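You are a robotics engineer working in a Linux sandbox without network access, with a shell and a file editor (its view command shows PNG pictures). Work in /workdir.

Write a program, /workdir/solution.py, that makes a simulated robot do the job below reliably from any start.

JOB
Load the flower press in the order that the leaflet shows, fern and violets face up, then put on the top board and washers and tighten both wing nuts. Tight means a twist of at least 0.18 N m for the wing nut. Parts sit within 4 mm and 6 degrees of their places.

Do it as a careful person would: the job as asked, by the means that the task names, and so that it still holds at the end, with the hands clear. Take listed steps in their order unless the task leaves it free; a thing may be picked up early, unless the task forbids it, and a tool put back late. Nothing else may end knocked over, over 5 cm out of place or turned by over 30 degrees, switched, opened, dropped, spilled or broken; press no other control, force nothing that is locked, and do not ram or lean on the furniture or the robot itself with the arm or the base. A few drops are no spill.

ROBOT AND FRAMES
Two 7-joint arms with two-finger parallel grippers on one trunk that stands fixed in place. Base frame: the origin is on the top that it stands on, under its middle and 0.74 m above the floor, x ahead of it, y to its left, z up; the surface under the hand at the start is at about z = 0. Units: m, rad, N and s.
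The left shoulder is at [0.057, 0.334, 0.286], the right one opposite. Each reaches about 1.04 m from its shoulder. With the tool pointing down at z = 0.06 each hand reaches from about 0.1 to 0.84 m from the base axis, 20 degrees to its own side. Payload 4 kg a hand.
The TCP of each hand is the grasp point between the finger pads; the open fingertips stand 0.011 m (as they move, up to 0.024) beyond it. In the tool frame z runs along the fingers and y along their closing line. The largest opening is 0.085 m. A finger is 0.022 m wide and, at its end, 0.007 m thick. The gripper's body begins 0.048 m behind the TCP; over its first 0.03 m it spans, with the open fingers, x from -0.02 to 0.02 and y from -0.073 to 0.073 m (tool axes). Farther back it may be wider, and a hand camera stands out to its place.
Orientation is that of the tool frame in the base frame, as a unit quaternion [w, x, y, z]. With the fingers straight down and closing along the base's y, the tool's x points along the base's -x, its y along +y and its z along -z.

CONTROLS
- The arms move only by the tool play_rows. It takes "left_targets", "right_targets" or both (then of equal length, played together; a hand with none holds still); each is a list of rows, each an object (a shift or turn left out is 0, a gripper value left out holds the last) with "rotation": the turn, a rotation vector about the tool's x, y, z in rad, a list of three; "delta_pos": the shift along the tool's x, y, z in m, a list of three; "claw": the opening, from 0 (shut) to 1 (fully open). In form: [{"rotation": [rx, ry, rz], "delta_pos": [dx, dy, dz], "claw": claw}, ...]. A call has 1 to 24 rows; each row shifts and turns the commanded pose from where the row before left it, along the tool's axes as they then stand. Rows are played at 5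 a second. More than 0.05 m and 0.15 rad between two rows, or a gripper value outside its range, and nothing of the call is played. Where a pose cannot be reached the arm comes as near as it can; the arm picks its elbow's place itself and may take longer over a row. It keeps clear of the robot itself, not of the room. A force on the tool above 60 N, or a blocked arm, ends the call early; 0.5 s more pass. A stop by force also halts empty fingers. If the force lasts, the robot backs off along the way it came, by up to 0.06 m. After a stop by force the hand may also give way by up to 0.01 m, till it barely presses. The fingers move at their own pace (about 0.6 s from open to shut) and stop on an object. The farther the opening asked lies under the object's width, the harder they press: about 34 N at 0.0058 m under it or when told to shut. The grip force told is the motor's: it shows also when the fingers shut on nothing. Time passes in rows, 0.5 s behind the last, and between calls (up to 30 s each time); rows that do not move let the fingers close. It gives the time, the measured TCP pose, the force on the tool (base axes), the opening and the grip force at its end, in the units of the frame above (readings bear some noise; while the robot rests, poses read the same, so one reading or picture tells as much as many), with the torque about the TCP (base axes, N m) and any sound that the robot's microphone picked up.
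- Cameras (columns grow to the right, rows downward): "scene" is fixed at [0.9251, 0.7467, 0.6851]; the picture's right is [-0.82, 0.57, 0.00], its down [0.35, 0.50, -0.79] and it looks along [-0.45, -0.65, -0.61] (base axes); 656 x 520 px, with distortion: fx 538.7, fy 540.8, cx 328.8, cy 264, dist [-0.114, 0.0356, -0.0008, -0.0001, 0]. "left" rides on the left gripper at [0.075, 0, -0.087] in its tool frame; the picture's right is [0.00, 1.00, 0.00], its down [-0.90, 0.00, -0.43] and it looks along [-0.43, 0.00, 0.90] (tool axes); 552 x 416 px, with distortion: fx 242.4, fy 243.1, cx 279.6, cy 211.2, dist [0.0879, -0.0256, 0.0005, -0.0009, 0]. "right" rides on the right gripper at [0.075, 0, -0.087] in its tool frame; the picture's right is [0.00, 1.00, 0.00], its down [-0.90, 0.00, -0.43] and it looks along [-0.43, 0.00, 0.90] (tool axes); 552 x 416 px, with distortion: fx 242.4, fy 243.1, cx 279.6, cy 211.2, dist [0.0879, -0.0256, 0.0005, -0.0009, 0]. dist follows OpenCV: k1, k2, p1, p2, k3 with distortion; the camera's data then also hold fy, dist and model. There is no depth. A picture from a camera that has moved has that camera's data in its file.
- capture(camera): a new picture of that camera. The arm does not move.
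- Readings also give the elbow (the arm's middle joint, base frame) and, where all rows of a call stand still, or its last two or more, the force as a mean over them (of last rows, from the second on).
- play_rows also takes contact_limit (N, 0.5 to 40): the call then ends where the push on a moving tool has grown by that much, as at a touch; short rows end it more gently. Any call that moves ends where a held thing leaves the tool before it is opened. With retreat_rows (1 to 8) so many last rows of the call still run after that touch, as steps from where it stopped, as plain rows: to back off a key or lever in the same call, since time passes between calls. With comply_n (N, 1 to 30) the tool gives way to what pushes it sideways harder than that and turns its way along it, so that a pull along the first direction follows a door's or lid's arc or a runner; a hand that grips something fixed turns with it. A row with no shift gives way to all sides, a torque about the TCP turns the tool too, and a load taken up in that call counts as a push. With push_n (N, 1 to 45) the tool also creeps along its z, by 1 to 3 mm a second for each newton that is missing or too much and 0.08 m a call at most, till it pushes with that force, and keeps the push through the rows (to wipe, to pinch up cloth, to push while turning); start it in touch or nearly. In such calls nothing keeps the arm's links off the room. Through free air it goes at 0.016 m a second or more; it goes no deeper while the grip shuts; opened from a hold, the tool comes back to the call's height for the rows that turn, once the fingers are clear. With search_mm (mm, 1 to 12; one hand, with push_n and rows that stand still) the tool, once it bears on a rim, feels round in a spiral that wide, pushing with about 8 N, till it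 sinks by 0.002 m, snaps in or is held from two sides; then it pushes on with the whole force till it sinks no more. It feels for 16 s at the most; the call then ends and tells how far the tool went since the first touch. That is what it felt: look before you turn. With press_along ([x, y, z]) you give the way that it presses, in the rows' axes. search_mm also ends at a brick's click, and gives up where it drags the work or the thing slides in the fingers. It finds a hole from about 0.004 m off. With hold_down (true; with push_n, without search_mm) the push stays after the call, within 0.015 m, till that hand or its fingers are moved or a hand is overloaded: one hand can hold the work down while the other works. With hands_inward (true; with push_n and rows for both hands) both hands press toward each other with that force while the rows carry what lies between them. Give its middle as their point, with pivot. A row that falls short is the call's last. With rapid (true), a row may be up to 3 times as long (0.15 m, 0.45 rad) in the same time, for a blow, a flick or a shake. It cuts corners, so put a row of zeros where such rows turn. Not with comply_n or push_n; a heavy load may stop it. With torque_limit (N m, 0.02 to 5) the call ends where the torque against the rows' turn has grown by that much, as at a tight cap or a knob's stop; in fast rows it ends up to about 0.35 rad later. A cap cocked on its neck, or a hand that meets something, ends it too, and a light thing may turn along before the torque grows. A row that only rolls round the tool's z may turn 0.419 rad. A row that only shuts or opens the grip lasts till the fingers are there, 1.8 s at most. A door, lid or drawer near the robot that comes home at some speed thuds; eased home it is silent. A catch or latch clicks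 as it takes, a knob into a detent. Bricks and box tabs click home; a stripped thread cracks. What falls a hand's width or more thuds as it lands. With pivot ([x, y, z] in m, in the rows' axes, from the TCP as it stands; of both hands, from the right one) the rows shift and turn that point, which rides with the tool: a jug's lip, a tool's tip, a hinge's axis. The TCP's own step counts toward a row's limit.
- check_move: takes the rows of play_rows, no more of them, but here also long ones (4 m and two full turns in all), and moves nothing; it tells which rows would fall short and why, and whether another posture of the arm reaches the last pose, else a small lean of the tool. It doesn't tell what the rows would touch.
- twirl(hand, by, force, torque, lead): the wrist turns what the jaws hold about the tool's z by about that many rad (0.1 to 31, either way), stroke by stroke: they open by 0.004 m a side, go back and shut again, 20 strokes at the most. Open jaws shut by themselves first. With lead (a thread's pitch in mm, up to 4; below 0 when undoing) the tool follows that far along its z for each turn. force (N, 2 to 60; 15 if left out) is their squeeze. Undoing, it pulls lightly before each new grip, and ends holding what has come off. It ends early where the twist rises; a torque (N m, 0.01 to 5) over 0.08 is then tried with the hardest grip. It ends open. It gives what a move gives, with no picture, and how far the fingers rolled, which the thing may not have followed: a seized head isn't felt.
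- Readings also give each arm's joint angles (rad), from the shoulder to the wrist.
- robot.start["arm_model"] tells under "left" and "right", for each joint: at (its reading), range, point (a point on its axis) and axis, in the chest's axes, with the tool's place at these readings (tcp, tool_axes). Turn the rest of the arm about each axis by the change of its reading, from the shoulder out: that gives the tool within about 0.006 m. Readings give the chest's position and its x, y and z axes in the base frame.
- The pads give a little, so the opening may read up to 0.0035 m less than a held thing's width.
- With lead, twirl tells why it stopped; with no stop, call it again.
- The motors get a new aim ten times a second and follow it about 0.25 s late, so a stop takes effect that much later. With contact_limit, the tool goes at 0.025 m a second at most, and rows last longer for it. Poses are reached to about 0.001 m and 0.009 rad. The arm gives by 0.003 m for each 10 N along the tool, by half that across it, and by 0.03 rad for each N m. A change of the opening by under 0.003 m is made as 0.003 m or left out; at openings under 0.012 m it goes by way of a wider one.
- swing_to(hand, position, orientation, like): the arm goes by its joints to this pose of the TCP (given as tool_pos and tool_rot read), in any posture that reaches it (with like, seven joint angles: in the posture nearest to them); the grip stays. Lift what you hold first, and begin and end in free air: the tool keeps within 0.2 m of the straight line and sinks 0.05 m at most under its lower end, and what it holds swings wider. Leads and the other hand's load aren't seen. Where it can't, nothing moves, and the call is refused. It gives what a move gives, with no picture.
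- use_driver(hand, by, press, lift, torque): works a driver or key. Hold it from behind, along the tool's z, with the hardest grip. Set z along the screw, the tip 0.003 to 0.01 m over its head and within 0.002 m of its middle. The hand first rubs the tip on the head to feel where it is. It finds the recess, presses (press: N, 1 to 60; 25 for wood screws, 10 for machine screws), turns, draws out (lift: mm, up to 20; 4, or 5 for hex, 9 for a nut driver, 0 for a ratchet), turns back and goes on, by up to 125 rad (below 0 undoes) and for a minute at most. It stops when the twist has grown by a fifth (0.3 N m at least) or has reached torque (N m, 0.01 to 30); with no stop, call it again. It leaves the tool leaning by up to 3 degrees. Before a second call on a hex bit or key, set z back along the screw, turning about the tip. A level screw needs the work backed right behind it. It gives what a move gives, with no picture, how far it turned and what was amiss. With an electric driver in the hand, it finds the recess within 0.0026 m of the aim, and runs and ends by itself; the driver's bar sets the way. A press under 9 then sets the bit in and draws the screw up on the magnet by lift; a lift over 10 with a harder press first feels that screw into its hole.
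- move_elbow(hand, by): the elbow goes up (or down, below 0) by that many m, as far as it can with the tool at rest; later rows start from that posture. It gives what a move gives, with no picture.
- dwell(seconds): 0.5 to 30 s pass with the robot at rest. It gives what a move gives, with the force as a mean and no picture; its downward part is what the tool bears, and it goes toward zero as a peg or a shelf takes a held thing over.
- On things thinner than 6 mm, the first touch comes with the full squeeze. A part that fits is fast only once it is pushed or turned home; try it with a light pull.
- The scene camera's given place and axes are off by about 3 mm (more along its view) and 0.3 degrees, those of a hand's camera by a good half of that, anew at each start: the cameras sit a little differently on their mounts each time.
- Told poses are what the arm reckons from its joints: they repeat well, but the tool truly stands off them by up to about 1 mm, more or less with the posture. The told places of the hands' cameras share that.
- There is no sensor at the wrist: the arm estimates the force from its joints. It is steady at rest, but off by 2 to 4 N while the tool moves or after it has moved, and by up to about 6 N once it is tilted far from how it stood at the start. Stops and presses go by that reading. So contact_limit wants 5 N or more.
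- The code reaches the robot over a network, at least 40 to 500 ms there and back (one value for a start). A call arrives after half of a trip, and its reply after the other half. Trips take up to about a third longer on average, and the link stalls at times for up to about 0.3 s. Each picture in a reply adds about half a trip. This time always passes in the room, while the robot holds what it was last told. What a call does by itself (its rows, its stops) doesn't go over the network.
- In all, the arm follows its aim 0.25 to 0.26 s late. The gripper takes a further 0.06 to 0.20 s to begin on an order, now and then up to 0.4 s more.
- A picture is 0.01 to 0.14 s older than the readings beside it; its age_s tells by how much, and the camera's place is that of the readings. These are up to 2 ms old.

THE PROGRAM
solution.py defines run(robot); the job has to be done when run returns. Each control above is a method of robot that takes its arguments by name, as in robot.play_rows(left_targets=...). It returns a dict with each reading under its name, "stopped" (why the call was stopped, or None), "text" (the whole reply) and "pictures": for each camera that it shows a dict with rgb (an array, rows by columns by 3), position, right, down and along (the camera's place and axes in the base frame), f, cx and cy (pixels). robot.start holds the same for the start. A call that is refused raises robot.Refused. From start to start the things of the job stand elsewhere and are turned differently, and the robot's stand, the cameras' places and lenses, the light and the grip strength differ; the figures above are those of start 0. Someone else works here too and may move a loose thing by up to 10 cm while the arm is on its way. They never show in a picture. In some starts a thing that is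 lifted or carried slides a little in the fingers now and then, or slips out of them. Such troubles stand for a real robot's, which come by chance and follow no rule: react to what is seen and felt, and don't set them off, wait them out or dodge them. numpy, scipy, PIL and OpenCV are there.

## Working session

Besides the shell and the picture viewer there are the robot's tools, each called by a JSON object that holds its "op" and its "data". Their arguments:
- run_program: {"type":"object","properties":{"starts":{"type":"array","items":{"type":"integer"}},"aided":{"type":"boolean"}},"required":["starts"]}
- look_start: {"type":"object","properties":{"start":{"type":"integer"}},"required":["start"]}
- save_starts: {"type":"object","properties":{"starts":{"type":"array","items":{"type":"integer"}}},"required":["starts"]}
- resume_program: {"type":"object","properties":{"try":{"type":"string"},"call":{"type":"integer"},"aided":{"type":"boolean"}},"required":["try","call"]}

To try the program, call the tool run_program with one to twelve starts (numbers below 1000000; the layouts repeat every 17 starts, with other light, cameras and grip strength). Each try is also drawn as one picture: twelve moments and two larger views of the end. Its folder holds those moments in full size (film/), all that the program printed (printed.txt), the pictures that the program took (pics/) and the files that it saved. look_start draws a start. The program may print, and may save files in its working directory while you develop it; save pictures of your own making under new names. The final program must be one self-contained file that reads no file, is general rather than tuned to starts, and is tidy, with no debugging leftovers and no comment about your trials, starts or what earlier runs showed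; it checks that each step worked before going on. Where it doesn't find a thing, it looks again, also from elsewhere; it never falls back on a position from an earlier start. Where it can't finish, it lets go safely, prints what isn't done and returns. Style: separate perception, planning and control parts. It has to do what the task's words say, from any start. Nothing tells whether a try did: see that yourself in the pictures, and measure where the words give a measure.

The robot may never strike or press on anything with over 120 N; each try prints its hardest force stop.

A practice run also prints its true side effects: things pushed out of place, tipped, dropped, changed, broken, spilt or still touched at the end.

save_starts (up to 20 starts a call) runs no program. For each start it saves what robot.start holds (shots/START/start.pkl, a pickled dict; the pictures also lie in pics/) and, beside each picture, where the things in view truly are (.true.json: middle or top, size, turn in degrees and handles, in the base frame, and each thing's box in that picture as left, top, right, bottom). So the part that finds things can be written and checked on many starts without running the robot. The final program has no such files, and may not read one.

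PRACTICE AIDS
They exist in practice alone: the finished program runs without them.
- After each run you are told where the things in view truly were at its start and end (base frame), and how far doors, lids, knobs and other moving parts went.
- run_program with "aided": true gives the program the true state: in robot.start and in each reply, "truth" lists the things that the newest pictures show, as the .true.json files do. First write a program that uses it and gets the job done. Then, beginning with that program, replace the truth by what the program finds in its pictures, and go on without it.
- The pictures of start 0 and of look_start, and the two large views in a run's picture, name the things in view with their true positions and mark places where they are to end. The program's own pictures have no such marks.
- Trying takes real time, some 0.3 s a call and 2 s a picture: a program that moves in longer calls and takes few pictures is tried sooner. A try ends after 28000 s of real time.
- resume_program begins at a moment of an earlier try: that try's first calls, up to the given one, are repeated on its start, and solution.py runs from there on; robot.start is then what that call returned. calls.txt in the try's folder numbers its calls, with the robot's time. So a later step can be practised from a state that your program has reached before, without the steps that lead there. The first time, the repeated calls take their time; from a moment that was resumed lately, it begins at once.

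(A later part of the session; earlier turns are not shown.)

View /workdir/dev/a.png

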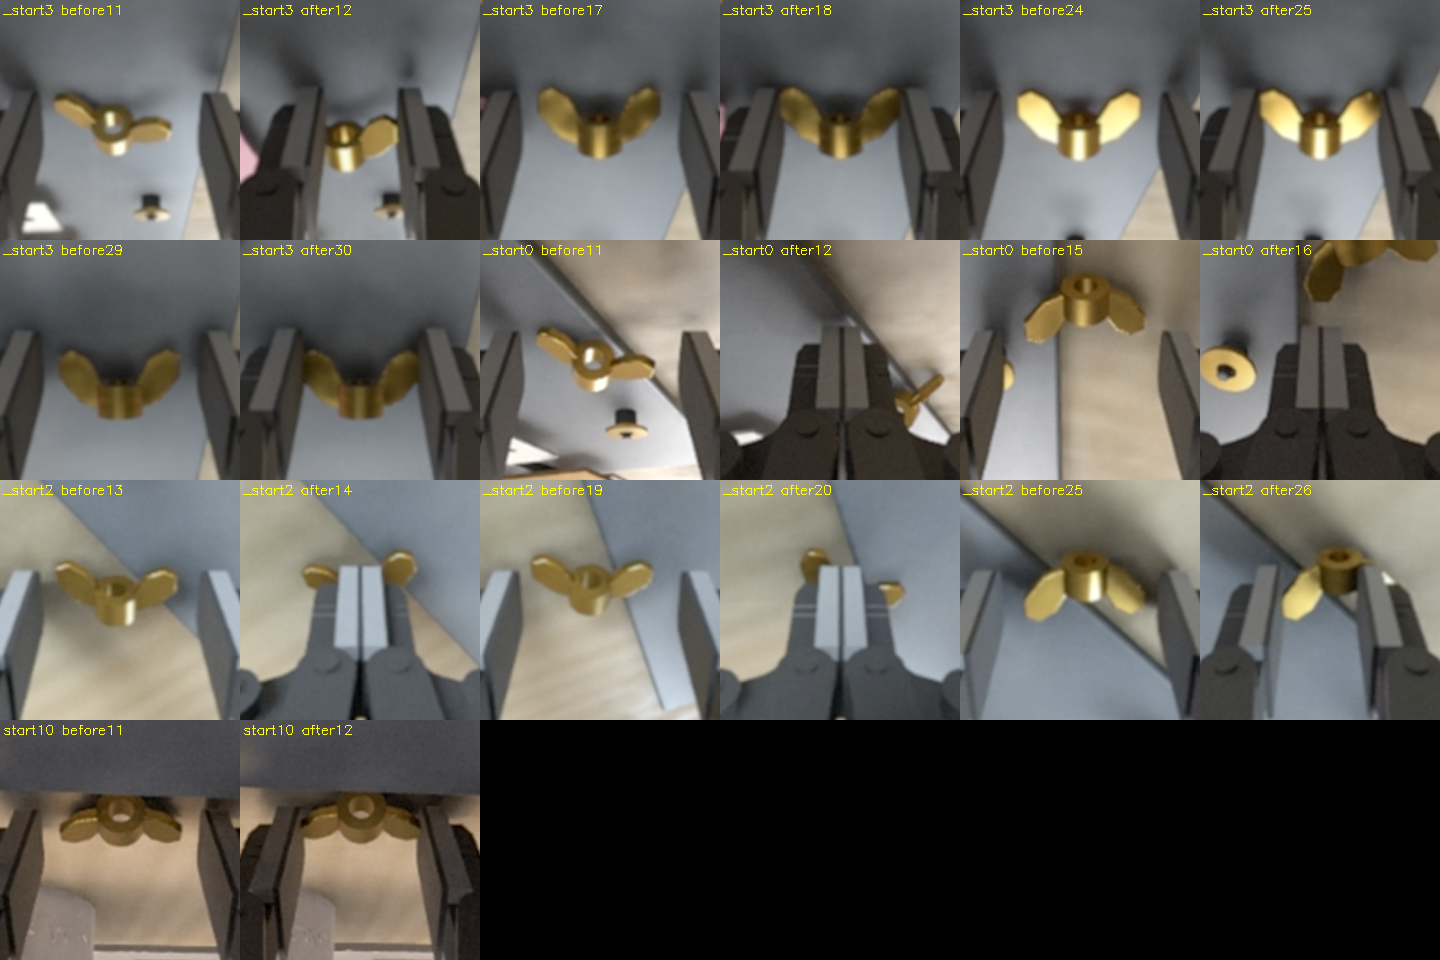

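```bash
cd /workdir && wc -l src/*.py dev/*.py && cat src/00_common.py src/21_grasps.py
```

```text
   157 src/00_common.py
   429 src/10_perception.py
   175 src/11_brass.py
   271 src/20_planning.py
   171 src/21_grasps.py
   261 src/30_control.py
   204 src/40_scout.py
   256 src/41_skills.py
   115 src/42_job.py
    46 dev/col.py
     6 dev/ed.py
    56 dev/env.py
    49 dev/exp1.py
    11 dev/exp2.py
    25 dev/exp3.py
    35 dev/exp4.py
    16 dev/leaf.py
    13 dev/leaf2.py
   110 dev/lib0.py
    12 dev/lint.py
    10 dev/mont.py
     8 dev/pl.py
    33 dev/sheet.py
     2 dev/state.py
    19 dev/t1.py
    20 dev/t2.py
    14 dev/t3.py
    31 dev/t4.py
    16 dev/t5.py
    17 dev/t6.py
     7 dev/tab.py
     6 dev/tab2.py
    99 dev/trace.py
     6 dev/truth.py
    19 dev/u1.py
    24 dev/u2.py
    10 dev/u3.py
    14 dev/u4.py
    15 dev/u5.py
     9 dev/u6.py
    10 dev/v1.py
    15 dev/v2.py
     8 dev/v3.py
    26 dev/v4.py
    14 dev/v5.py
    13 dev/v6.py
  2883 total
"""Load a flower press as its leaflet shows and tighten both wing nuts.

The file has four parts: perception (pictures to poses), planning (reach, clearance, routes and
grasps), control (arm motions) and the job, which strings them together and checks every step.

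Lengths are in metres and angles in radians. A tool pose is the vector (x, y, z, yaw, pitch, roll):
with all angles zero the fingers point straight down and the hand's camera is on the robot's side of
them; a positive pitch lifts that camera.
"""
import copy
import itertools
from contextlib import suppress
from dataclasses import dataclass, field
from functools import cache, cached_property

import cv2
import numpy as np
from scipy import ndimage
from scipy.optimize import least_squares, linear_sum_assignment, minimize
from scipy.spatial.transform import Rotation

# ======================================================================================
# Dimensions and small helpers
# ======================================================================================

BASE_SIZE = (0.196, 0.076, 0.020)
STUD_OFFSET = 0.072                 # from the middle of the press to each stud
STUD_RADIUS, STUD_TOP = 0.003, 0.064
RACK_SIZE = (0.260, 0.316, 0.006)   # the plate; its rails run along the second axis
RAIL_TOP, RAIL_WIDTH, RAIL_SPACING = 0.014, 0.010, 0.090
RAILS_MIDDLE = 0.026                # from the middle of the plate
PEG_COLLAR = 0.0142                 # the height at which a washer lies on its peg
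LEAFLET_WIDTH, LEAFLET_LENGTH, LEAFLET_LEAN = 0.42, 0.305, np.radians(30)
LAYER_SIZE = {"vent card": (0.172, 0.050, 0.003),
              "fern blotter": (0.172, 0.050, 0.002),
              "violet blotter": (0.172, 0.050, 0.002),
              "cover blotter": (0.172, 0.050, 0.002),
              "top board": (0.196, 0.054, 0.012)}
LAYER_COUNT = {"vent card": 3, "cover blotter": 2, "fern blotter": 1, "violet blotter": 1, "top board": 1}
SETTLING = 0.0001                   # a stacked layer adds this much less than its thickness
FULL_STACK = sum((LAYER_SIZE[kind][2] - SETTLING) * count for kind, count in LAYER_COUNT.items())
WASHER_RADIUS, WASHER_BORE, WASHER_THICKNESS = 0.009, 0.0033, 0.0016
HUB_RADIUS, HUB_HEIGHT, NUT_BORE = 0.007, 0.010, 0.003
NUT_SPAN, NUT_HEIGHT, WING_THICKNESS = 0.036, 0.019, 0.003
WING_OUTLINE = np.array([(5.7, 1.8), (12.2, 4.3), (18.0, 12.0), (17.8, 17.0), (14.3, 19.0),
                         (9.3, 16.2), (5.7, 9.7)]) / 1000     # (out from the axis, up from the foot)
WING_TIP_HEIGHT = 0.0145            # middle of the flat on a wing's tip
FREE_RUN = 0.007                    # a nut slides this far onto its stud before the thread takes
THREAD_PITCH = 0.001

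SIDES = {"left": 1, "right": -1}
MAX_GAP = 0.085
PAD_HALF_WIDTH = 0.011
CAMERA_OFFSET = np.array([0.0751, 0.0, -0.0875])
CAMERA_AXIS = np.array([-0.4302, 0.0, 0.9027])
UP = np.array([0.0, 0.0, 1.0])


class Trouble(Exception):
    """A step did not work out; the caller may look again and retry it."""


def wrap(angle, period=2 * np.pi):
    return (angle + period / 2) % period - period / 2


def unit(vector):
    return vector / np.maximum(np.linalg.norm(vector, axis=-1, keepdims=True), 1e-12)


def heading(angle):
    return np.array([np.cos(angle), np.sin(angle), 0.0])


def turn(rotation_vector):
    return cv2.Rodrigues(np.asarray(rotation_vector, float))[0]


def turn_z(angle):
    c, s = np.cos(angle), np.sin(angle)
    return np.array([[c, -s, 0.0], [s, c, 0.0], [0.0, 0.0, 1.0]])


def tool_axes(pose):
    """The tool's x, y and z as columns, for one pose or for an array of poses."""
    return Rotation.from_euler("ZYX", np.asarray(pose, float)[..., 3:] + [0, np.pi, 0]).as_matrix()


def tool_pose(position, axes, near_yaw=0.0):
    """The inverse of tool_axes, with the yaw on the branch nearest to near_yaw."""
    yaw, pitch, roll = Rotation.from_matrix(axes @ np.diag([-1.0, 1.0, -1.0])).as_euler("ZYX")
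    return np.array([*position, near_yaw + wrap(yaw - near_yaw), pitch, -roll])


def shifted(pose, shift):
    return np.concatenate([pose[:3] + shift, pose[3:]])


def raised(pose, height):
    return shifted(pose, height * UP)


def fingertip_depth(gap):
    """How far the fingertips stand beyond the TCP at this opening."""
    return np.interp(gap, [0.0, 0.017, 0.036, 0.050, 0.064, 0.075, 0.085],
                     [0.0240, 0.0242, 0.0229, 0.0210, 0.0178, 0.0145, 0.0108])


@dataclass(eq=False)
class Body:
    """The pose of a thing: a point of it and its axes (as columns)."""
    position: np.ndarray
    axes: np.ndarray
    kind: str = ""
    score: float = 0.0

    @classmethod
    def level(cls, x, y, z, yaw, kind="", score=0.0):
        return cls(np.array([x, y, z], float), turn_z(yaw), kind, score)

    @property
    def yaw(self):
        return np.arctan2(self.axes[1, 0], self.axes[0, 0])

    @property
    def tilt(self):
        return np.arccos(np.clip(self.axes[2, 2], -1, 1))

    def to_world(self, points):
        return self.position + np.asarray(points, float) @ self.axes.T

    def to_local(self, points):
        return (np.asarray(points, float) - self.position) @ self.axes

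    def moved(self, shift, rotation_vector):
        """This pose after a shift and a turn, both given in its own axes."""
        return Body(self.to_world(shift), self.axes @ turn(rotation_vector), self.kind, self.score)

    def seen_from(self, frame):
        return Body(frame.to_local(self.position), frame.axes.T @ self.axes, self.kind, self.score)

    def carried_by(self, frame):
        return Body(frame.to_world(self.position), frame.axes @ self.axes, self.kind, self.score)


TOOL_IN_CAMERA = Body(np.zeros(3), np.eye(3)).seen_from(
    Body(CAMERA_OFFSET, np.column_stack([[0, 1, 0], np.cross(CAMERA_AXIS, [0, 1, 0]), CAMERA_AXIS])))


def tool_frame(pose):
    return Body(np.array(pose[:3]), tool_axes(pose))


def pose_for(held, target):
    """The tool pose that brings a held thing, given in tool axes, to target."""
    axes = target.axes @ held.axes.T
    return tool_pose(target.position - axes @ held.position, axes)


# ======================================================================================
# Planning: grasps and places to set things down
# ======================================================================================

POINTING_DOWN = np.diag([-1.0, 1.0, -1.0])
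TIP_CLEARANCE = 0.0003
PITCH_RANGE = np.radians([-42, 60])     # beyond it the hand's body or camera would meet the table
SELF_RIGHTING = np.radians(24)          # a nut that is let go within this of upright stands up


@dataclass
class Grasp:
    pose: np.ndarray
    width: float
    opening: float
    cost: float = 0.0
    feel: bool = False                  # whether the fingertips have to find the ground by touch


def fingertip_points(*gaps):
    """Points on the lower edges of both fingers at these openings, in tool axes."""
    return np.array([(x, side * (gap / 2 + out), fingertip_depth(gap) - back) for gap in gaps for side in (1, -1)
                     for x in (-PAD_HALF_WIDTH, 0, PAD_HALF_WIDTH)
                     for out, back in ((0, 0), (0.007, 0), (0, 0.012), (0.010, 0.012), (0.013, 0.025))])


def clear_of_ground(grasp, layout, but=None):
    """Lifts a grasp till the fingers, open or shut, are above the ground. Returns by how much."""
    points = tool_frame(grasp.pose).to_world(fingertip_points(*np.linspace(grasp.width, grasp.opening, 3)))
    room = (points[:, 2] - layout.ground_height(points, but)).min() - TIP_CLEARANCE
    grasp.pose, grasp.feel = raised(grasp.pose, max(0.0, -room)), room < 0.001
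    return max(0.0, -room)


def flat_grasps(thing, width, underside, offsets, yaws, layout):
    """Grasps across a flat thing, with the fingertips a little under it where there is room."""
    grasps = []
    for yaw, offset, spare in itertools.product(yaws, offsets, (0.016, 0.008)):
        frame = thing.moved(np.zeros(3), yaw * UP)
        depth = underside + 0.0045 - fingertip_depth(width)
        grasp = Grasp(tool_pose(frame.to_world([-offset, 0, -depth]), frame.axes @ POINTING_DOWN), width, width + spare)
        lift = clear_of_ground(grasp, layout, thing)
        grasp.cost = 4000 * lift + 500 * abs(offset - offsets[0]) + 8 * (spare < 0.01)
        if lift < 0.0045 + max(underside, WASHER_THICKNESS) - 0.0009:
            grasps.append(grasp)
    return grasps


def layer_grasps(layer, layout):
    """The top board is taken a little off its middle, so that the camera sees its end."""
    length, width, thickness = LAYER_SIZE[layer.kind]
    offsets = (length - LAYER_SIZE["vent card"][0]) / 2 + np.array([0, 0.015, 0.03])
    return flat_grasps(layer, width, thickness, offsets, (0, np.pi), layout)


def washer_grasps(washer, layout):
    return flat_grasps(washer, 2 * WASHER_RADIUS, 0.0, [0.0], np.radians(np.arange(0, 360, 15)), layout)


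def upright_pitch(held):
    """The tool's pitch at which a nut that is held like this stands upright."""
    return np.arctan2(held.axes[0, 2], -held.axes[2, 2])


def nut_grasps(nut, layout):
    """Grasps on both wing tips. For a lying nut the hand leans the way that helps to stand it up."""
    slope, upright = np.arcsin(nut.axes[2, 0]), nut.tilt < 0.1
    pitches = np.radians(np.arange(-20, 21, 10) if upright else np.arange(-40, 51, 10))
    rolls = [0.0] if upright else slope - np.clip(slope, -0.35, 0.35) + np.sign(slope) * np.array([0.0, 0.17])
    offsets = [0.0] if upright else np.arange(-9, 10, 1.5) / 1000
    grasps = []
    for side, pitch, roll, offset in itertools.product((1, -1), pitches, rolls, offsets):
        axes = turn_z(nut.yaw - side * np.pi / 2) @ turn([side * roll, 0, 0]) @ tool_axes([0, 0, 0, 0, pitch, 0])
        outer_edge = np.clip(5 * side * axes[:, 1] @ nut.axes[:, 1], -1, 1) * WING_THICKNESS / 2
        tips = nut.to_world([[s * NUT_SPAN / 2, s * outer_edge, WING_TIP_HEIGHT] for s in (1, -1)])
        width = abs((tips[0] - tips[1]) @ axes[:, 1])
        depth = fingertip_depth(width)
        grasp = Grasp(tool_pose(tips.mean(axis=0) - axes @ [offset, 0, depth - 0.009], axes), width, width + 0.011)
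        clear_of_ground(grasp, layout)
        frame = tool_frame(grasp.pose)
        on_pads = frame.to_local(tips)
        margin = min(depth - on_pads[:, 2].max(), PAD_HALF_WIDTH - np.abs(on_pads[:, 0]).max())
        needed = upright_pitch(nut.seen_from(frame))
        left_over = abs(needed - np.clip(needed, *PITCH_RANGE))
        if margin > 0.0003:
            grasp.cost = 150 * abs(needed) if upright else 60 * left_over + 60 * (left_over > SELF_RIGHTING)
            grasp.cost += 60 * max(0.0, 1 - margin / 0.004) ** 2 + 500 * abs(offset)
            grasps.append(grasp)
    return grasps


def resting(pose, held, gap, layout):
    """This pose, lowered or lifted till the held thing or the fingers just clear the ground."""
    frame = tool_frame(pose)
    points = np.vstack([frame.to_world(fingertip_points(gap, gap + 0.012)), corners_of(held.carried_by(frame))])
    return raised(pose, TIP_CLEARANCE - (points[:, 2] - layout.ground_height(points)).min())


def free_spots(layout, others, across=RAILS_MIDDLE, height=0.0):
    """(place, yaw) on a line along each rack, clear of the layers and of these points."""
    spots = [(rack.to_world([across, y, height]), rack.yaw) for rack in layout.racks for y in (-0.123, -0.041, 0.041, 0.123)]
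    taken = [layer.position for layer in layout.layers] + list(others)
    return [spot for spot in spots if all(np.linalg.norm(spot[0] - point) > 0.06 for point in taken)]


def flat_set_downs(held, layout, others):
    """(cost, pose) of ways to lay a layer across the rails, or a washer on one, where the fingers can take it again."""
    if held.kind == "washer":
        spots = [spot for side in (1, -1) for spot in free_spots(layout, others, RAILS_MIDDLE + side * RAIL_SPACING / 2)]
        yaws, top = (np.pi / 2, -np.pi / 2), RAIL_TOP
    else:
        spots, yaws, top = free_spots(layout, others), (0, np.pi), RAIL_TOP + LAYER_SIZE[held.kind][2]
    return [(0.0, pose_for(held, Body.level(*spot[:2], top, yaw + turned))) for spot, yaw in spots for turned in yaws]


def nut_set_downs(held, gap, layout, others):
    """(cost, pose) of ways to stand a held nut up, or else to lay it on its side for a better grasp."""
    needed = upright_pitch(held)
    reached = np.clip(needed, *PITCH_RANGE)
    pitches = [(60 * abs(needed - pitch), pitch) for pitch in reached - np.sign(needed) * np.radians([0, 5, 10, 15])
               if abs(needed - pitch) < SELF_RIGHTING]
    pitches += [(100, needed - np.sign(needed) * np.pi / 2)] if abs(needed) > 0.8 else []
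    options, spots = [], [spot for spot, _ in free_spots(layout, others)]
    for (cost, pitch), yaw, spot in itertools.product(pitches, np.radians(np.arange(0, 360, 20)), spots):
        pose = np.array([0, 0, 0, yaw, pitch, 0])
        pose = resting(shifted(pose, spot - tool_axes(pose) @ held.to_world(BRASS_MIDDLE["wing nut"])), held, gap, layout)
        fall = corners_of(held.carried_by(tool_frame(pose)))[:, 2].min() - spot[2]
        options.append((cost + 3000 * fall, pose))
    return options


def look_pairs(grasp_pose):
    """Pairs of poses for two views of what lies at a grasp, the second of them straight behind the grasp."""
    axes = tool_axes(grasp_pose)
    behind = shifted(grasp_pose, -0.065 * axes[:, 2])
    shifts = [axes @ shift for shift in ([-0.07, 0, -0.005], [-0.045, 0.06, -0.005], [-0.045, -0.06, -0.005])]
    return [[shifted(behind, [*shift[:2], max(shift[2], 0.0)]), behind] for shift in shifts]


def press_lookout(press, yaw):
    """A pose along the press from which the hand sees both its sides and at least one end."""
    return np.array([*press.position[:2], TRAVEL_HEIGHT, yaw, 0, 0])


def cross_lookouts(press):
    """Poses across the press, from which the hand sees both its ends past a held layer."""
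    return [np.array([*(press.position + back * heading(yaw))[:2], 0.15, yaw, 0, 0])
            for back in (CAMERA_OFFSET[0], 0.045) for yaw in (press.yaw + np.pi / 2, press.yaw - np.pi / 2)]


def holding_grasps(layout, stud):
    """Grasps across the top board at the far end from a stud, with the hand leaning away from it."""
    away = unit((layout.press.position - stud) * [1, 1, 0])
    width, grasps = LAYER_SIZE["top board"][1], []
    for turned, lean, along in itertools.product((0, np.pi), np.radians([35, 28, 21, 14]), (0.084, 0.068)):
        yaw = layout.press.yaw + turned
        pose = np.array([0, 0, 0, yaw, lean * np.sign(heading(yaw) @ away), 0])
        pad = (layout.press.position + along * away) * [1, 1, 0] + (layout.stack_top - 0.006) * UP
        pose = shifted(pose, pad - tool_axes(pose)[:, 2] * (fingertip_depth(width) - 0.006))
        grasps.append(Grasp(pose, width, width + 0.02, 30 * abs(lean - 0.55) + 300 * (0.084 - along)))
    return grasps


def turning_sweep(side, stud):
    """Capsules round an arm that turns a nut on this stud."""
    pose = np.array([*(stud + 0.012 * UP), 0, 0, 0])
    elbow, wrist = (joint[0] for joint in reference_posture(side, pose[None])[:2])
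    return [(stud + 0.05 * UP, stud + 0.09 * UP, 0.065), (stud + 0.11 * UP, stud + 0.17 * UP, 0.101),
            (stud, wrist, 0.047), (wrist, elbow, 0.047), (elbow, shoulder(side), 0.047)]
```

```bash
cd /workdir && cat src/41_skills.py src/42_job.py
```

```text
# ======================================================================================
# The job: taking things and putting them on the press
# ======================================================================================

HOVER = 0.005                           # between the studs' tips and what is about to go over them
PROBES = [(0, 0), (1.3, 0), (-1.3, 0), (0, 1.1), (0, -1.1), (2.5, 0), (-2.5, 0)]    # millimetres, in tool axes


class NotThere(Trouble):
    """A closer look does not show the thing that was expected."""


class BadGrip(Trouble):
    """A held thing does not sit in the fingers as it should."""


def aligned(a, b, angle):
    return np.abs([wrap(a[3] - b[3]), a[4] - b[4], a[5] - b[5]]).max() < angle


class Hands:
    """The skills: each one looks before it acts and raises Trouble when it does not work out."""

    def __init__(self, arms, layout, scout):
        self.arms, self.layout, self.scout = arms, layout, scout

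    def lift(self, arm, thing, grasp):
        arm.close_on(grasp)
        held = thing.seen_from(arm.frame)
        centre = held.position if thing.kind in LAYER_SIZE else held.to_world(
            WING_TIP_HEIGHT * UP if thing.kind == "wing nut" else np.zeros(3))
        held.position = held.position - [0, centre[1], 0]
        if thing.kind == "washer":
            held = held.moved(np.zeros(3), np.arctan2(*(held.axes.T @ [-1, 0, 0])[1::-1]) * UP)
        arm.held = held
        arm.go(raised(arm.command, 0.02), raised(arm.command, max(0.03, 0.09 - arm.command[2])))

    def take_layer(self, layer):
        """Takes the layer that is thought to lie there. Returns the arm."""
        layout = self.layout
        for _ in range(4):
            options = [Option(arm, [raised(grasp.pose, 0.085)], [grasp.pose], grasp.cost, grasp.opening)
                       for grasp in layer_grasps(layer, layout) for arm in self.arms]
            arm = begin(ranked(options)).arm
            seen = self.measure_layer(arm, layer)
            layout.layers[:] = [other for other in layout.layers if other is not layer] + [seen] * bool(seen)
            if seen is None:
                raise NotThere(f"the {layer.kind} is not where it was")
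            layer, grasps = seen, sorted(layer_grasps(seen, layout), key=lambda grasp: grasp.cost)
            for grasp in grasps:
                if (aligned(grasp.pose, arm.command, 0.15) and np.linalg.norm((grasp.pose - arm.command)[:2]) < 0.025
                        and arm.planner(grasp.opening).allows(grasp.pose, at_work=True)):
                    layout.layers.remove(layer)
                    self.lift(arm, layer, grasp)
                    return arm
        raise Trouble(f"the {layer.kind} cannot be taken as it lies")

    def measure_layer(self, arm, guess):
        views = [arm.look()]
        layer = recognise_box(views, self.layout.leaflet, guess, LYING + [0, 0, 0.004, 0, 0, 0])
        if layer and layer.score > 0.8:
            return layer
        here = arm.command.copy()
        with suppress(NoWay):
            begin(ranked([Option(arm, [shifted(here, side * heading(here[3] + np.pi / 2) + 0.02 * UP)]) for side in (0.07, -0.07)]))
            views.append(arm.look())
            arm.travel(here)
        return recognise_box(views, self.layout.leaflet, layer or guess, ANYHOW)

    def take_brass(self, spot, kind):
        """Takes the washer or nut that is thought to lie there. Returns the arm."""
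        looks = [np.array([*(middle_of(spot) + 0.015 * UP), yaw, pitch, 0])
                 for yaw in ALL_YAWS for pitch in (0, 0.35, -0.35, 0.7)]
        option = begin(ranked([Option(arm, pair, cost=40 * abs(look[4]) + 2 * rank, gap=0.065) for look in looks
                               for arm in self.arms for rank, pair in enumerate(look_pairs(look))]))
        part = spot
        for _ in range(4):
            arm, part = option.arm, self.measure_brass(option.arm, part, option.free[1])
            if part.kind != kind:
                raise NotThere(f"this is no {kind}")
            grasps = washer_grasps(part, self.layout) if kind == "washer" else nut_grasps(part, self.layout)
            options, at_hand = [], []
            for grasp in sorted(grasps, key=lambda grasp: grasp.cost)[:150]:
                work, pairs = [grasp.pose, raised(grasp.pose, 0.03)], look_pairs(grasp.pose)
                options += [Option(hand, pair, work, grasp.cost + 2 * rank, 0.065)
                            for hand in self.arms for rank, pair in enumerate(pairs)]
                if aligned(grasp.pose, arm.command, 0.2) and np.linalg.norm((pairs[0][1] - arm.command)[:3]) < 0.03:
                    at_hand.append(Option(arm, [], work, grasp.cost - 15, grasp.opening, grasp))
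            best = next(ranked(options + at_hand), None)
            if best in at_hand:
                self.scout.brass.remove(part)
                if kind == "washer" and part.position[2] > RACK_SIZE[2] + 0.004:
                    self.layout.pegs.append(part.position + 0.004 * UP)
                self.lift(arm, part, best.detail)
                return arm
            option = begin(ranked(options))
        raise Trouble(f"the {kind} cannot be taken as it lies")

    def measure_brass(self, arm, guess, second_pose):
        """Looks at a brass part from here and from a second pose, and notes what it is and how it lies."""
        known = self.scout.brass
        known.remove(guess)
        expected = middle_of(guess)
        views = [arm.look()]
        spots = [spot for spot in find_brass(views[0], self.layout.leaflet, expected[2])
                 if spot.score > 0.2 and apart(spot, guess) < 0.13 and all(apart(spot, other) > 0.012 for other in known)]
        if spots:
            found = middle_of(min(spots, key=lambda spot: apart(spot, guess)))
            follow = shifted(second_pose, found - expected)
            if np.linalg.norm(found - expected) > 0.012 and arm.planner().allows(follow):
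                second_pose = follow
            arm.go(second_pose)
            views.append(arm.look())
            part = self.layout.settled(fit_brass(views, found), views[1].eye)
            if part.score > 0.6:
                known.append(part)
                return part
        raise NotThere("no brass part lies where one was expected")

    def watch_held(self, arm):
        """Looks at what the hand holds and follows a slide. Returns the view, and how far the thing had slid."""
        view, before = arm.look(), arm.held
        guess = before.carried_by(view.tool)
        if before.kind in LAYER_SIZE:
            thing = fit_box([view], guess, HELD)
            found = thing.score > 0.45
        else:
            washers = [corners_of(self.layout.seat("washer", self.layout.stack_top, end)) for end in (0, 1)]
            thing = follow_brass(view.behind(*washers * (before.kind == "wing nut")), guess)
            found = thing.score > 0.5
        if not found:
            raise BadGrip(f"the {before.kind} does not sit in the fingers as it should")
        arm.held = thing.seen_from(view.tool)
        return view.behind(corners_of(thing)), np.linalg.norm(corners_of(thing) - corners_of(guess), axis=1).max()

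    def pose_over(self, arm, underside, end, turned):
        return pose_for(arm.held, self.layout.seat(arm.held.kind, underside, end, turned))

    def carry_to_press(self, arm, final_height, end):
        """Measures the press and brings what the hand holds above it. Returns the turn that it will go on with."""
        for _ in range(3):
            press, options = self.layout.press, []
            for turned in np.pi / 2 * np.arange(4):
                hover, down = (self.pose_over(arm, height, end, turned) for height in (STUD_TOP + HOVER, final_height))
                if abs(wrap(hover[3] - press.yaw, np.pi)) < np.pi / 4:
                    outward = end is not None and heading(hover[3]) @ (hover[:3] - press.position) < 0
                    lookouts = cross_lookouts(press) if end is None else [press_lookout(press, hover[3])]
                    options += [Option(arm, [lookout, raised(hover, 0.025)], [hover, down],
                                       10 * outward + 6 * (rank > 1), detail=turned) for rank, lookout in enumerate(lookouts)]
            turned = begin(ranked(options)).detail
            if self.scout.measure_press(self.watch_held(arm)[0]):
                arm.travel(self.pose_over(arm, STUD_TOP + HOVER + 0.025, end, turned))
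                return turned
            if self.layout.press is press:
                break
        raise Trouble("the press is not where it was")

    def thread_on(self, arm, final_height, end, turned):
        """Lowers what the hand holds over the studs, feeling round if it misses, and lets go."""
        for probe in PROBES:
            arm.go(self.pose_over(arm, STUD_TOP + HOVER, end, turned))
            self.watch_held(arm)
            aside = arm.frame.axes @ [*probe, 0] / 1000
            arm.settle(shifted(self.pose_over(arm, STUD_TOP + HOVER, end, turned), aside))
            goal = shifted(self.pose_over(arm, final_height, end, turned), aside)
            if arm.lower(goal, step=0.003) > 0.005 and end is not None:
                arm.feel_round()
            went_down = arm.pose[2] - goal[2] < 0.005
            if went_down and (end is None or self.watch_held(arm)[1] < 0.004):
                arm.let_go()
                arm.go(raised(arm.command, 0.03), raised(arm.command, TRAVEL_HEIGHT - arm.command[2]))
                return
            arm.rise(0.016 if went_down else HOVER)
        raise Trouble(f"the {arm.held.kind} does not go over the studs")

    def release_height(self, arm):
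        """As low over the stack as the underside of a held thing gets without the fingertips touching."""
        overhang = fingertip_depth(arm.gap) - corners_of(arm.held)[:, 2].max()
        return self.layout.stack_top + 0.001 + (0.0 if arm.held.kind == "top board" else max(overhang, 0.0))

    def place_layer(self, arm):
        turned = self.carry_to_press(arm, self.release_height(arm), None)
        self.thread_on(arm, self.release_height(arm), None, turned)

    def place_brass(self, arm, end):
        is_nut = arm.held.kind == "wing nut"
        final_height = STUD_TOP - FREE_RUN - 0.002 if is_nut else self.release_height(arm)
        turned = self.carry_to_press(arm, final_height, end)
        self.scout.pinpoint_stud(self.watch_held(arm)[0], end, is_nut)
        self.thread_on(arm, final_height, end, turned)

    def seen_on_stud(self, view, kind, end):
        """The washer or the nut on a stud, if this view shows it there; else None."""
        if kind == "washer":
            guesses = [self.layout.seat(kind, self.layout.stack_top, end)]
        else:
            guesses = [self.layout.seat(kind, height, end, turned) for turned in ALL_YAWS[:12]
                       for height in (STUD_TOP - FREE_RUN - 0.001, self.layout.stack_top + WASHER_THICKNESS + 0.001)]
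        patch = Patch(view, middle_of(guesses[0]))
        guess = max(guesses, key=patch.support)
        part = refine_brass([patch], guess, np.array([0.0005, 0.0005, 0.002, 0, 0, 0.2 * (kind != "washer")]))
        wings = part.to_world([[(side * out, 0, up) for out, up in (WING_OUTLINE[2:5] * 0.9)] for side in (1, -1)])
        has_wings = kind == "washer" or patch.evidence_at(wings).mean(axis=1).min() > -0.2
        return part if part.score > 0.45 and has_wings and np.linalg.norm(part.position - guess.position) < 0.004 else None

    def put_aside(self, arm):
        """Sets what the hand holds down on a rack; a nut upright, or so that the next grasp can do that."""
        with suppress(BadGrip):
            self.watch_held(arm)
        others = [part.position for part in self.scout.brass]
        ways = (nut_set_downs(arm.held, arm.gap, self.layout, others) if arm.held.kind == "wing nut"
                else flat_set_downs(arm.held, self.layout, others))
        self.set_down(arm, begin(ranked([Option(arm, [raised(pose, 0.06)], [pose], cost) for cost, pose in ways])).work[0])

    def set_down(self, arm, pose):
        arm.go(raised(pose, 0.02))
        arm.lower(raised(pose, -0.001), step=0.002)
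        thing = arm.held.carried_by(arm.frame)
        (self.layout.layers if thing.kind in LAYER_SIZE else self.scout.brass).append(thing)
        arm.let_go()
        arm.go(raised(arm.command, 0.03), raised(arm.command, 0.07))

    def hold_press(self, holder, end):
        """Holds the press by its top board, at the far end from this stud."""
        layout = self.layout
        for _ in range(3):
            stud = studs_of(layout.press)[end]
            options = [Option(holder, [press_lookout(layout.press, grasp.pose[3])], [raised(grasp.pose, 0.05), grasp.pose],
                              grasp.cost, grasp.opening, index)
                       for index, grasp in enumerate(holding_grasps(layout, stud))]
            sweep = turning_sweep(holder.other.side, stud)
            options = [option for option in ranked(options)
                       if next(ranked([Option(holder, [], option.work[1:], gap=option.gap)], keep_off=sweep), None)]
            index = begin(iter(options)).detail
            if self.scout.measure_press(holder.look()):
                grasp = holding_grasps(layout, studs_of(layout.press)[end])[index]
                holder.travel(raised(grasp.pose, 0.05))
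                holder.close_on(grasp)
                return
        raise Trouble("the press does not stay in its place")

    def grip_nut_on_stud(self, worker, end):
        layout = self.layout
        stud = studs_of(layout.press)[end]
        options = [Option(worker, [np.array([*stud[:2], 0.135, yaw, 0, 0])], gap=0.06) for yaw in ALL_YAWS[::3]]
        begin(ranked(options, together=True), together=True)
        nut = self.seen_on_stud(worker.look(), "wing nut", end)
        if nut is None:
            raise NotThere("the wing nut is not on its stud")
        nut = layout.seat(nut.kind, nut.position[2], end, nut.yaw - layout.press.yaw)
        grasps = [Grasp(np.array([*nut.to_world((WING_TIP_HEIGHT + fingertip_depth(NUT_SPAN) - 0.007) * UP),
                                  nut.yaw + side * np.pi / 2, 0, 0]), NUT_SPAN, NUT_SPAN + 0.012) for side in (1, -1)]
        options = [Option(worker, [raised(grasp.pose, 0.035)], [grasp.pose], gap=grasp.opening, detail=grasp) for grasp in grasps]
        worker.close_on(begin(ranked(options, together=True), together=True).detail)


# ======================================================================================
# The job: its steps in order
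# ======================================================================================

ATTEMPTS = 3


class Job:
    def __init__(self, robot):
        self.layout = Layout(floor=LEAFLET_LENGTH * np.cos(LEAFLET_LEAN) + 0.01)
        readings = dict(robot.start)
        self.arms = [Arm(robot, name, readings, self.layout) for name in SIDES]
        self.arms[0].other, self.arms[1].other = self.arms[::-1]
        self.scout = Scout(robot, self.arms, self.layout)
        self.hands = Hands(self.arms, self.layout, self.scout)

    def prepare(self):
        for arm in self.arms:
            arm.rise(HIGH_TRAVEL - arm.command[2])
        order = self.scout.survey()
        for arm in self.arms:
            self.scout.calibrate(arm)
        return order

    def take(self, places, take_at):
        for place in places:
            with suppress(NotThere):
                return take_at(place)
        raise Trouble("it is nowhere to be seen")

    def load_layer(self, again, kind):
        layout, scout = self.layout, self.scout
        if again and scout.note_stacked(scout.locate_press(), kind):
            return
        busy = min(self.arms, key=lambda arm: arm.parked)
        known = sorted((layer for layer in layout.layers if layer.kind == kind),
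                       key=lambda layer: np.linalg.norm(layer.position - shoulder(busy.side)))
        arm = self.take(itertools.chain(known, scout.search_layer(kind, busy.command[:3])), self.hands.take_layer)
        self.hands.place_layer(arm)
        if not scout.note_stacked(arm.look(), kind):
            raise Trouble(f"the {kind} does not lie flat on the stack")

    def put_on_stud(self, again, kind, filled):
        hands = self.hands
        if again:
            view = self.scout.locate_press()
            landed = {end for end in {0, 1} - filled if hands.seen_on_stud(view, kind, end)}
            if landed:
                return filled.update(landed)
        near = min(self.arms, key=lambda arm: arm.parked).command[:3]
        for _ in range(4):
            arm = self.take(self.scout.search_brass(kind, near), lambda spot: hands.take_brass(spot, kind))
            if kind == "washer" or abs(upright_pitch(arm.held)) < 0.4:
                break
            hands.put_aside(arm)
            near = self.scout.brass[-1].position
        else:
            raise Trouble("the wing nut does not stand up")
        studs = studs_of(self.layout.press)
        end = min({0, 1} - filled, key=lambda end: np.linalg.norm(studs[end] - shoulder(arm.side)))
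        hands.place_brass(arm, end)
        if not hands.seen_on_stud(arm.look(), kind, end):
            raise Trouble(f"the {kind} is not on its stud")
        filled.add(end)

    def tighten(self, again, end):
        studs = studs_of(self.layout.press)
        worker = max(self.arms, key=lambda arm: (studs[end] - studs[1 - end]) @ unit(shoulder(arm.side) - studs[end]))
        self.hands.hold_press(worker.other, end)
        self.hands.grip_nut_on_stud(worker, end)
        self.hands.turn_tight(worker)
        worker.rise(0.06)
        worker.park()
        worker.other.let_go(0.02)
        worker.other.rise(0.08)

    def recover(self):
        """Empties the hands and lifts them clear."""
        for arm in sorted(self.arms, key=lambda arm: -arm.command[2]):
            if not arm.held and arm.reading("finger_force") > 5:
                arm.let_go()
            if arm.command[2] < 0.1:
                arm.rise(TRAVEL_HEIGHT - arm.command[2])
        for arm in self.arms:
            if arm.held:
                self.hands.put_aside(arm)

    def persist(self, step, *arguments):
        """Does a step, and after a trouble does it again from empty hands."""
        for attempt in range(ATTEMPTS):
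            try:
                self.recover()
                return step(attempt > 0, *arguments)
            except Trouble as trouble:
                print(f"Trouble: {trouble}.")
        raise Trouble("it did not work")

    def do(self):
        for kind in self.prepare():
            self.persist(self.load_layer, kind)
        self.scout.survey_racks()
        for kind in ("washer", "wing nut"):
            filled = set()
            while len(filled) < 2:
                self.persist(self.put_on_stud, kind, filled)
        for end in (0, 1):
            self.persist(self.tighten, end)
        for arm in self.arms:
            arm.park()


def run(robot):
    Job(robot).do()
```

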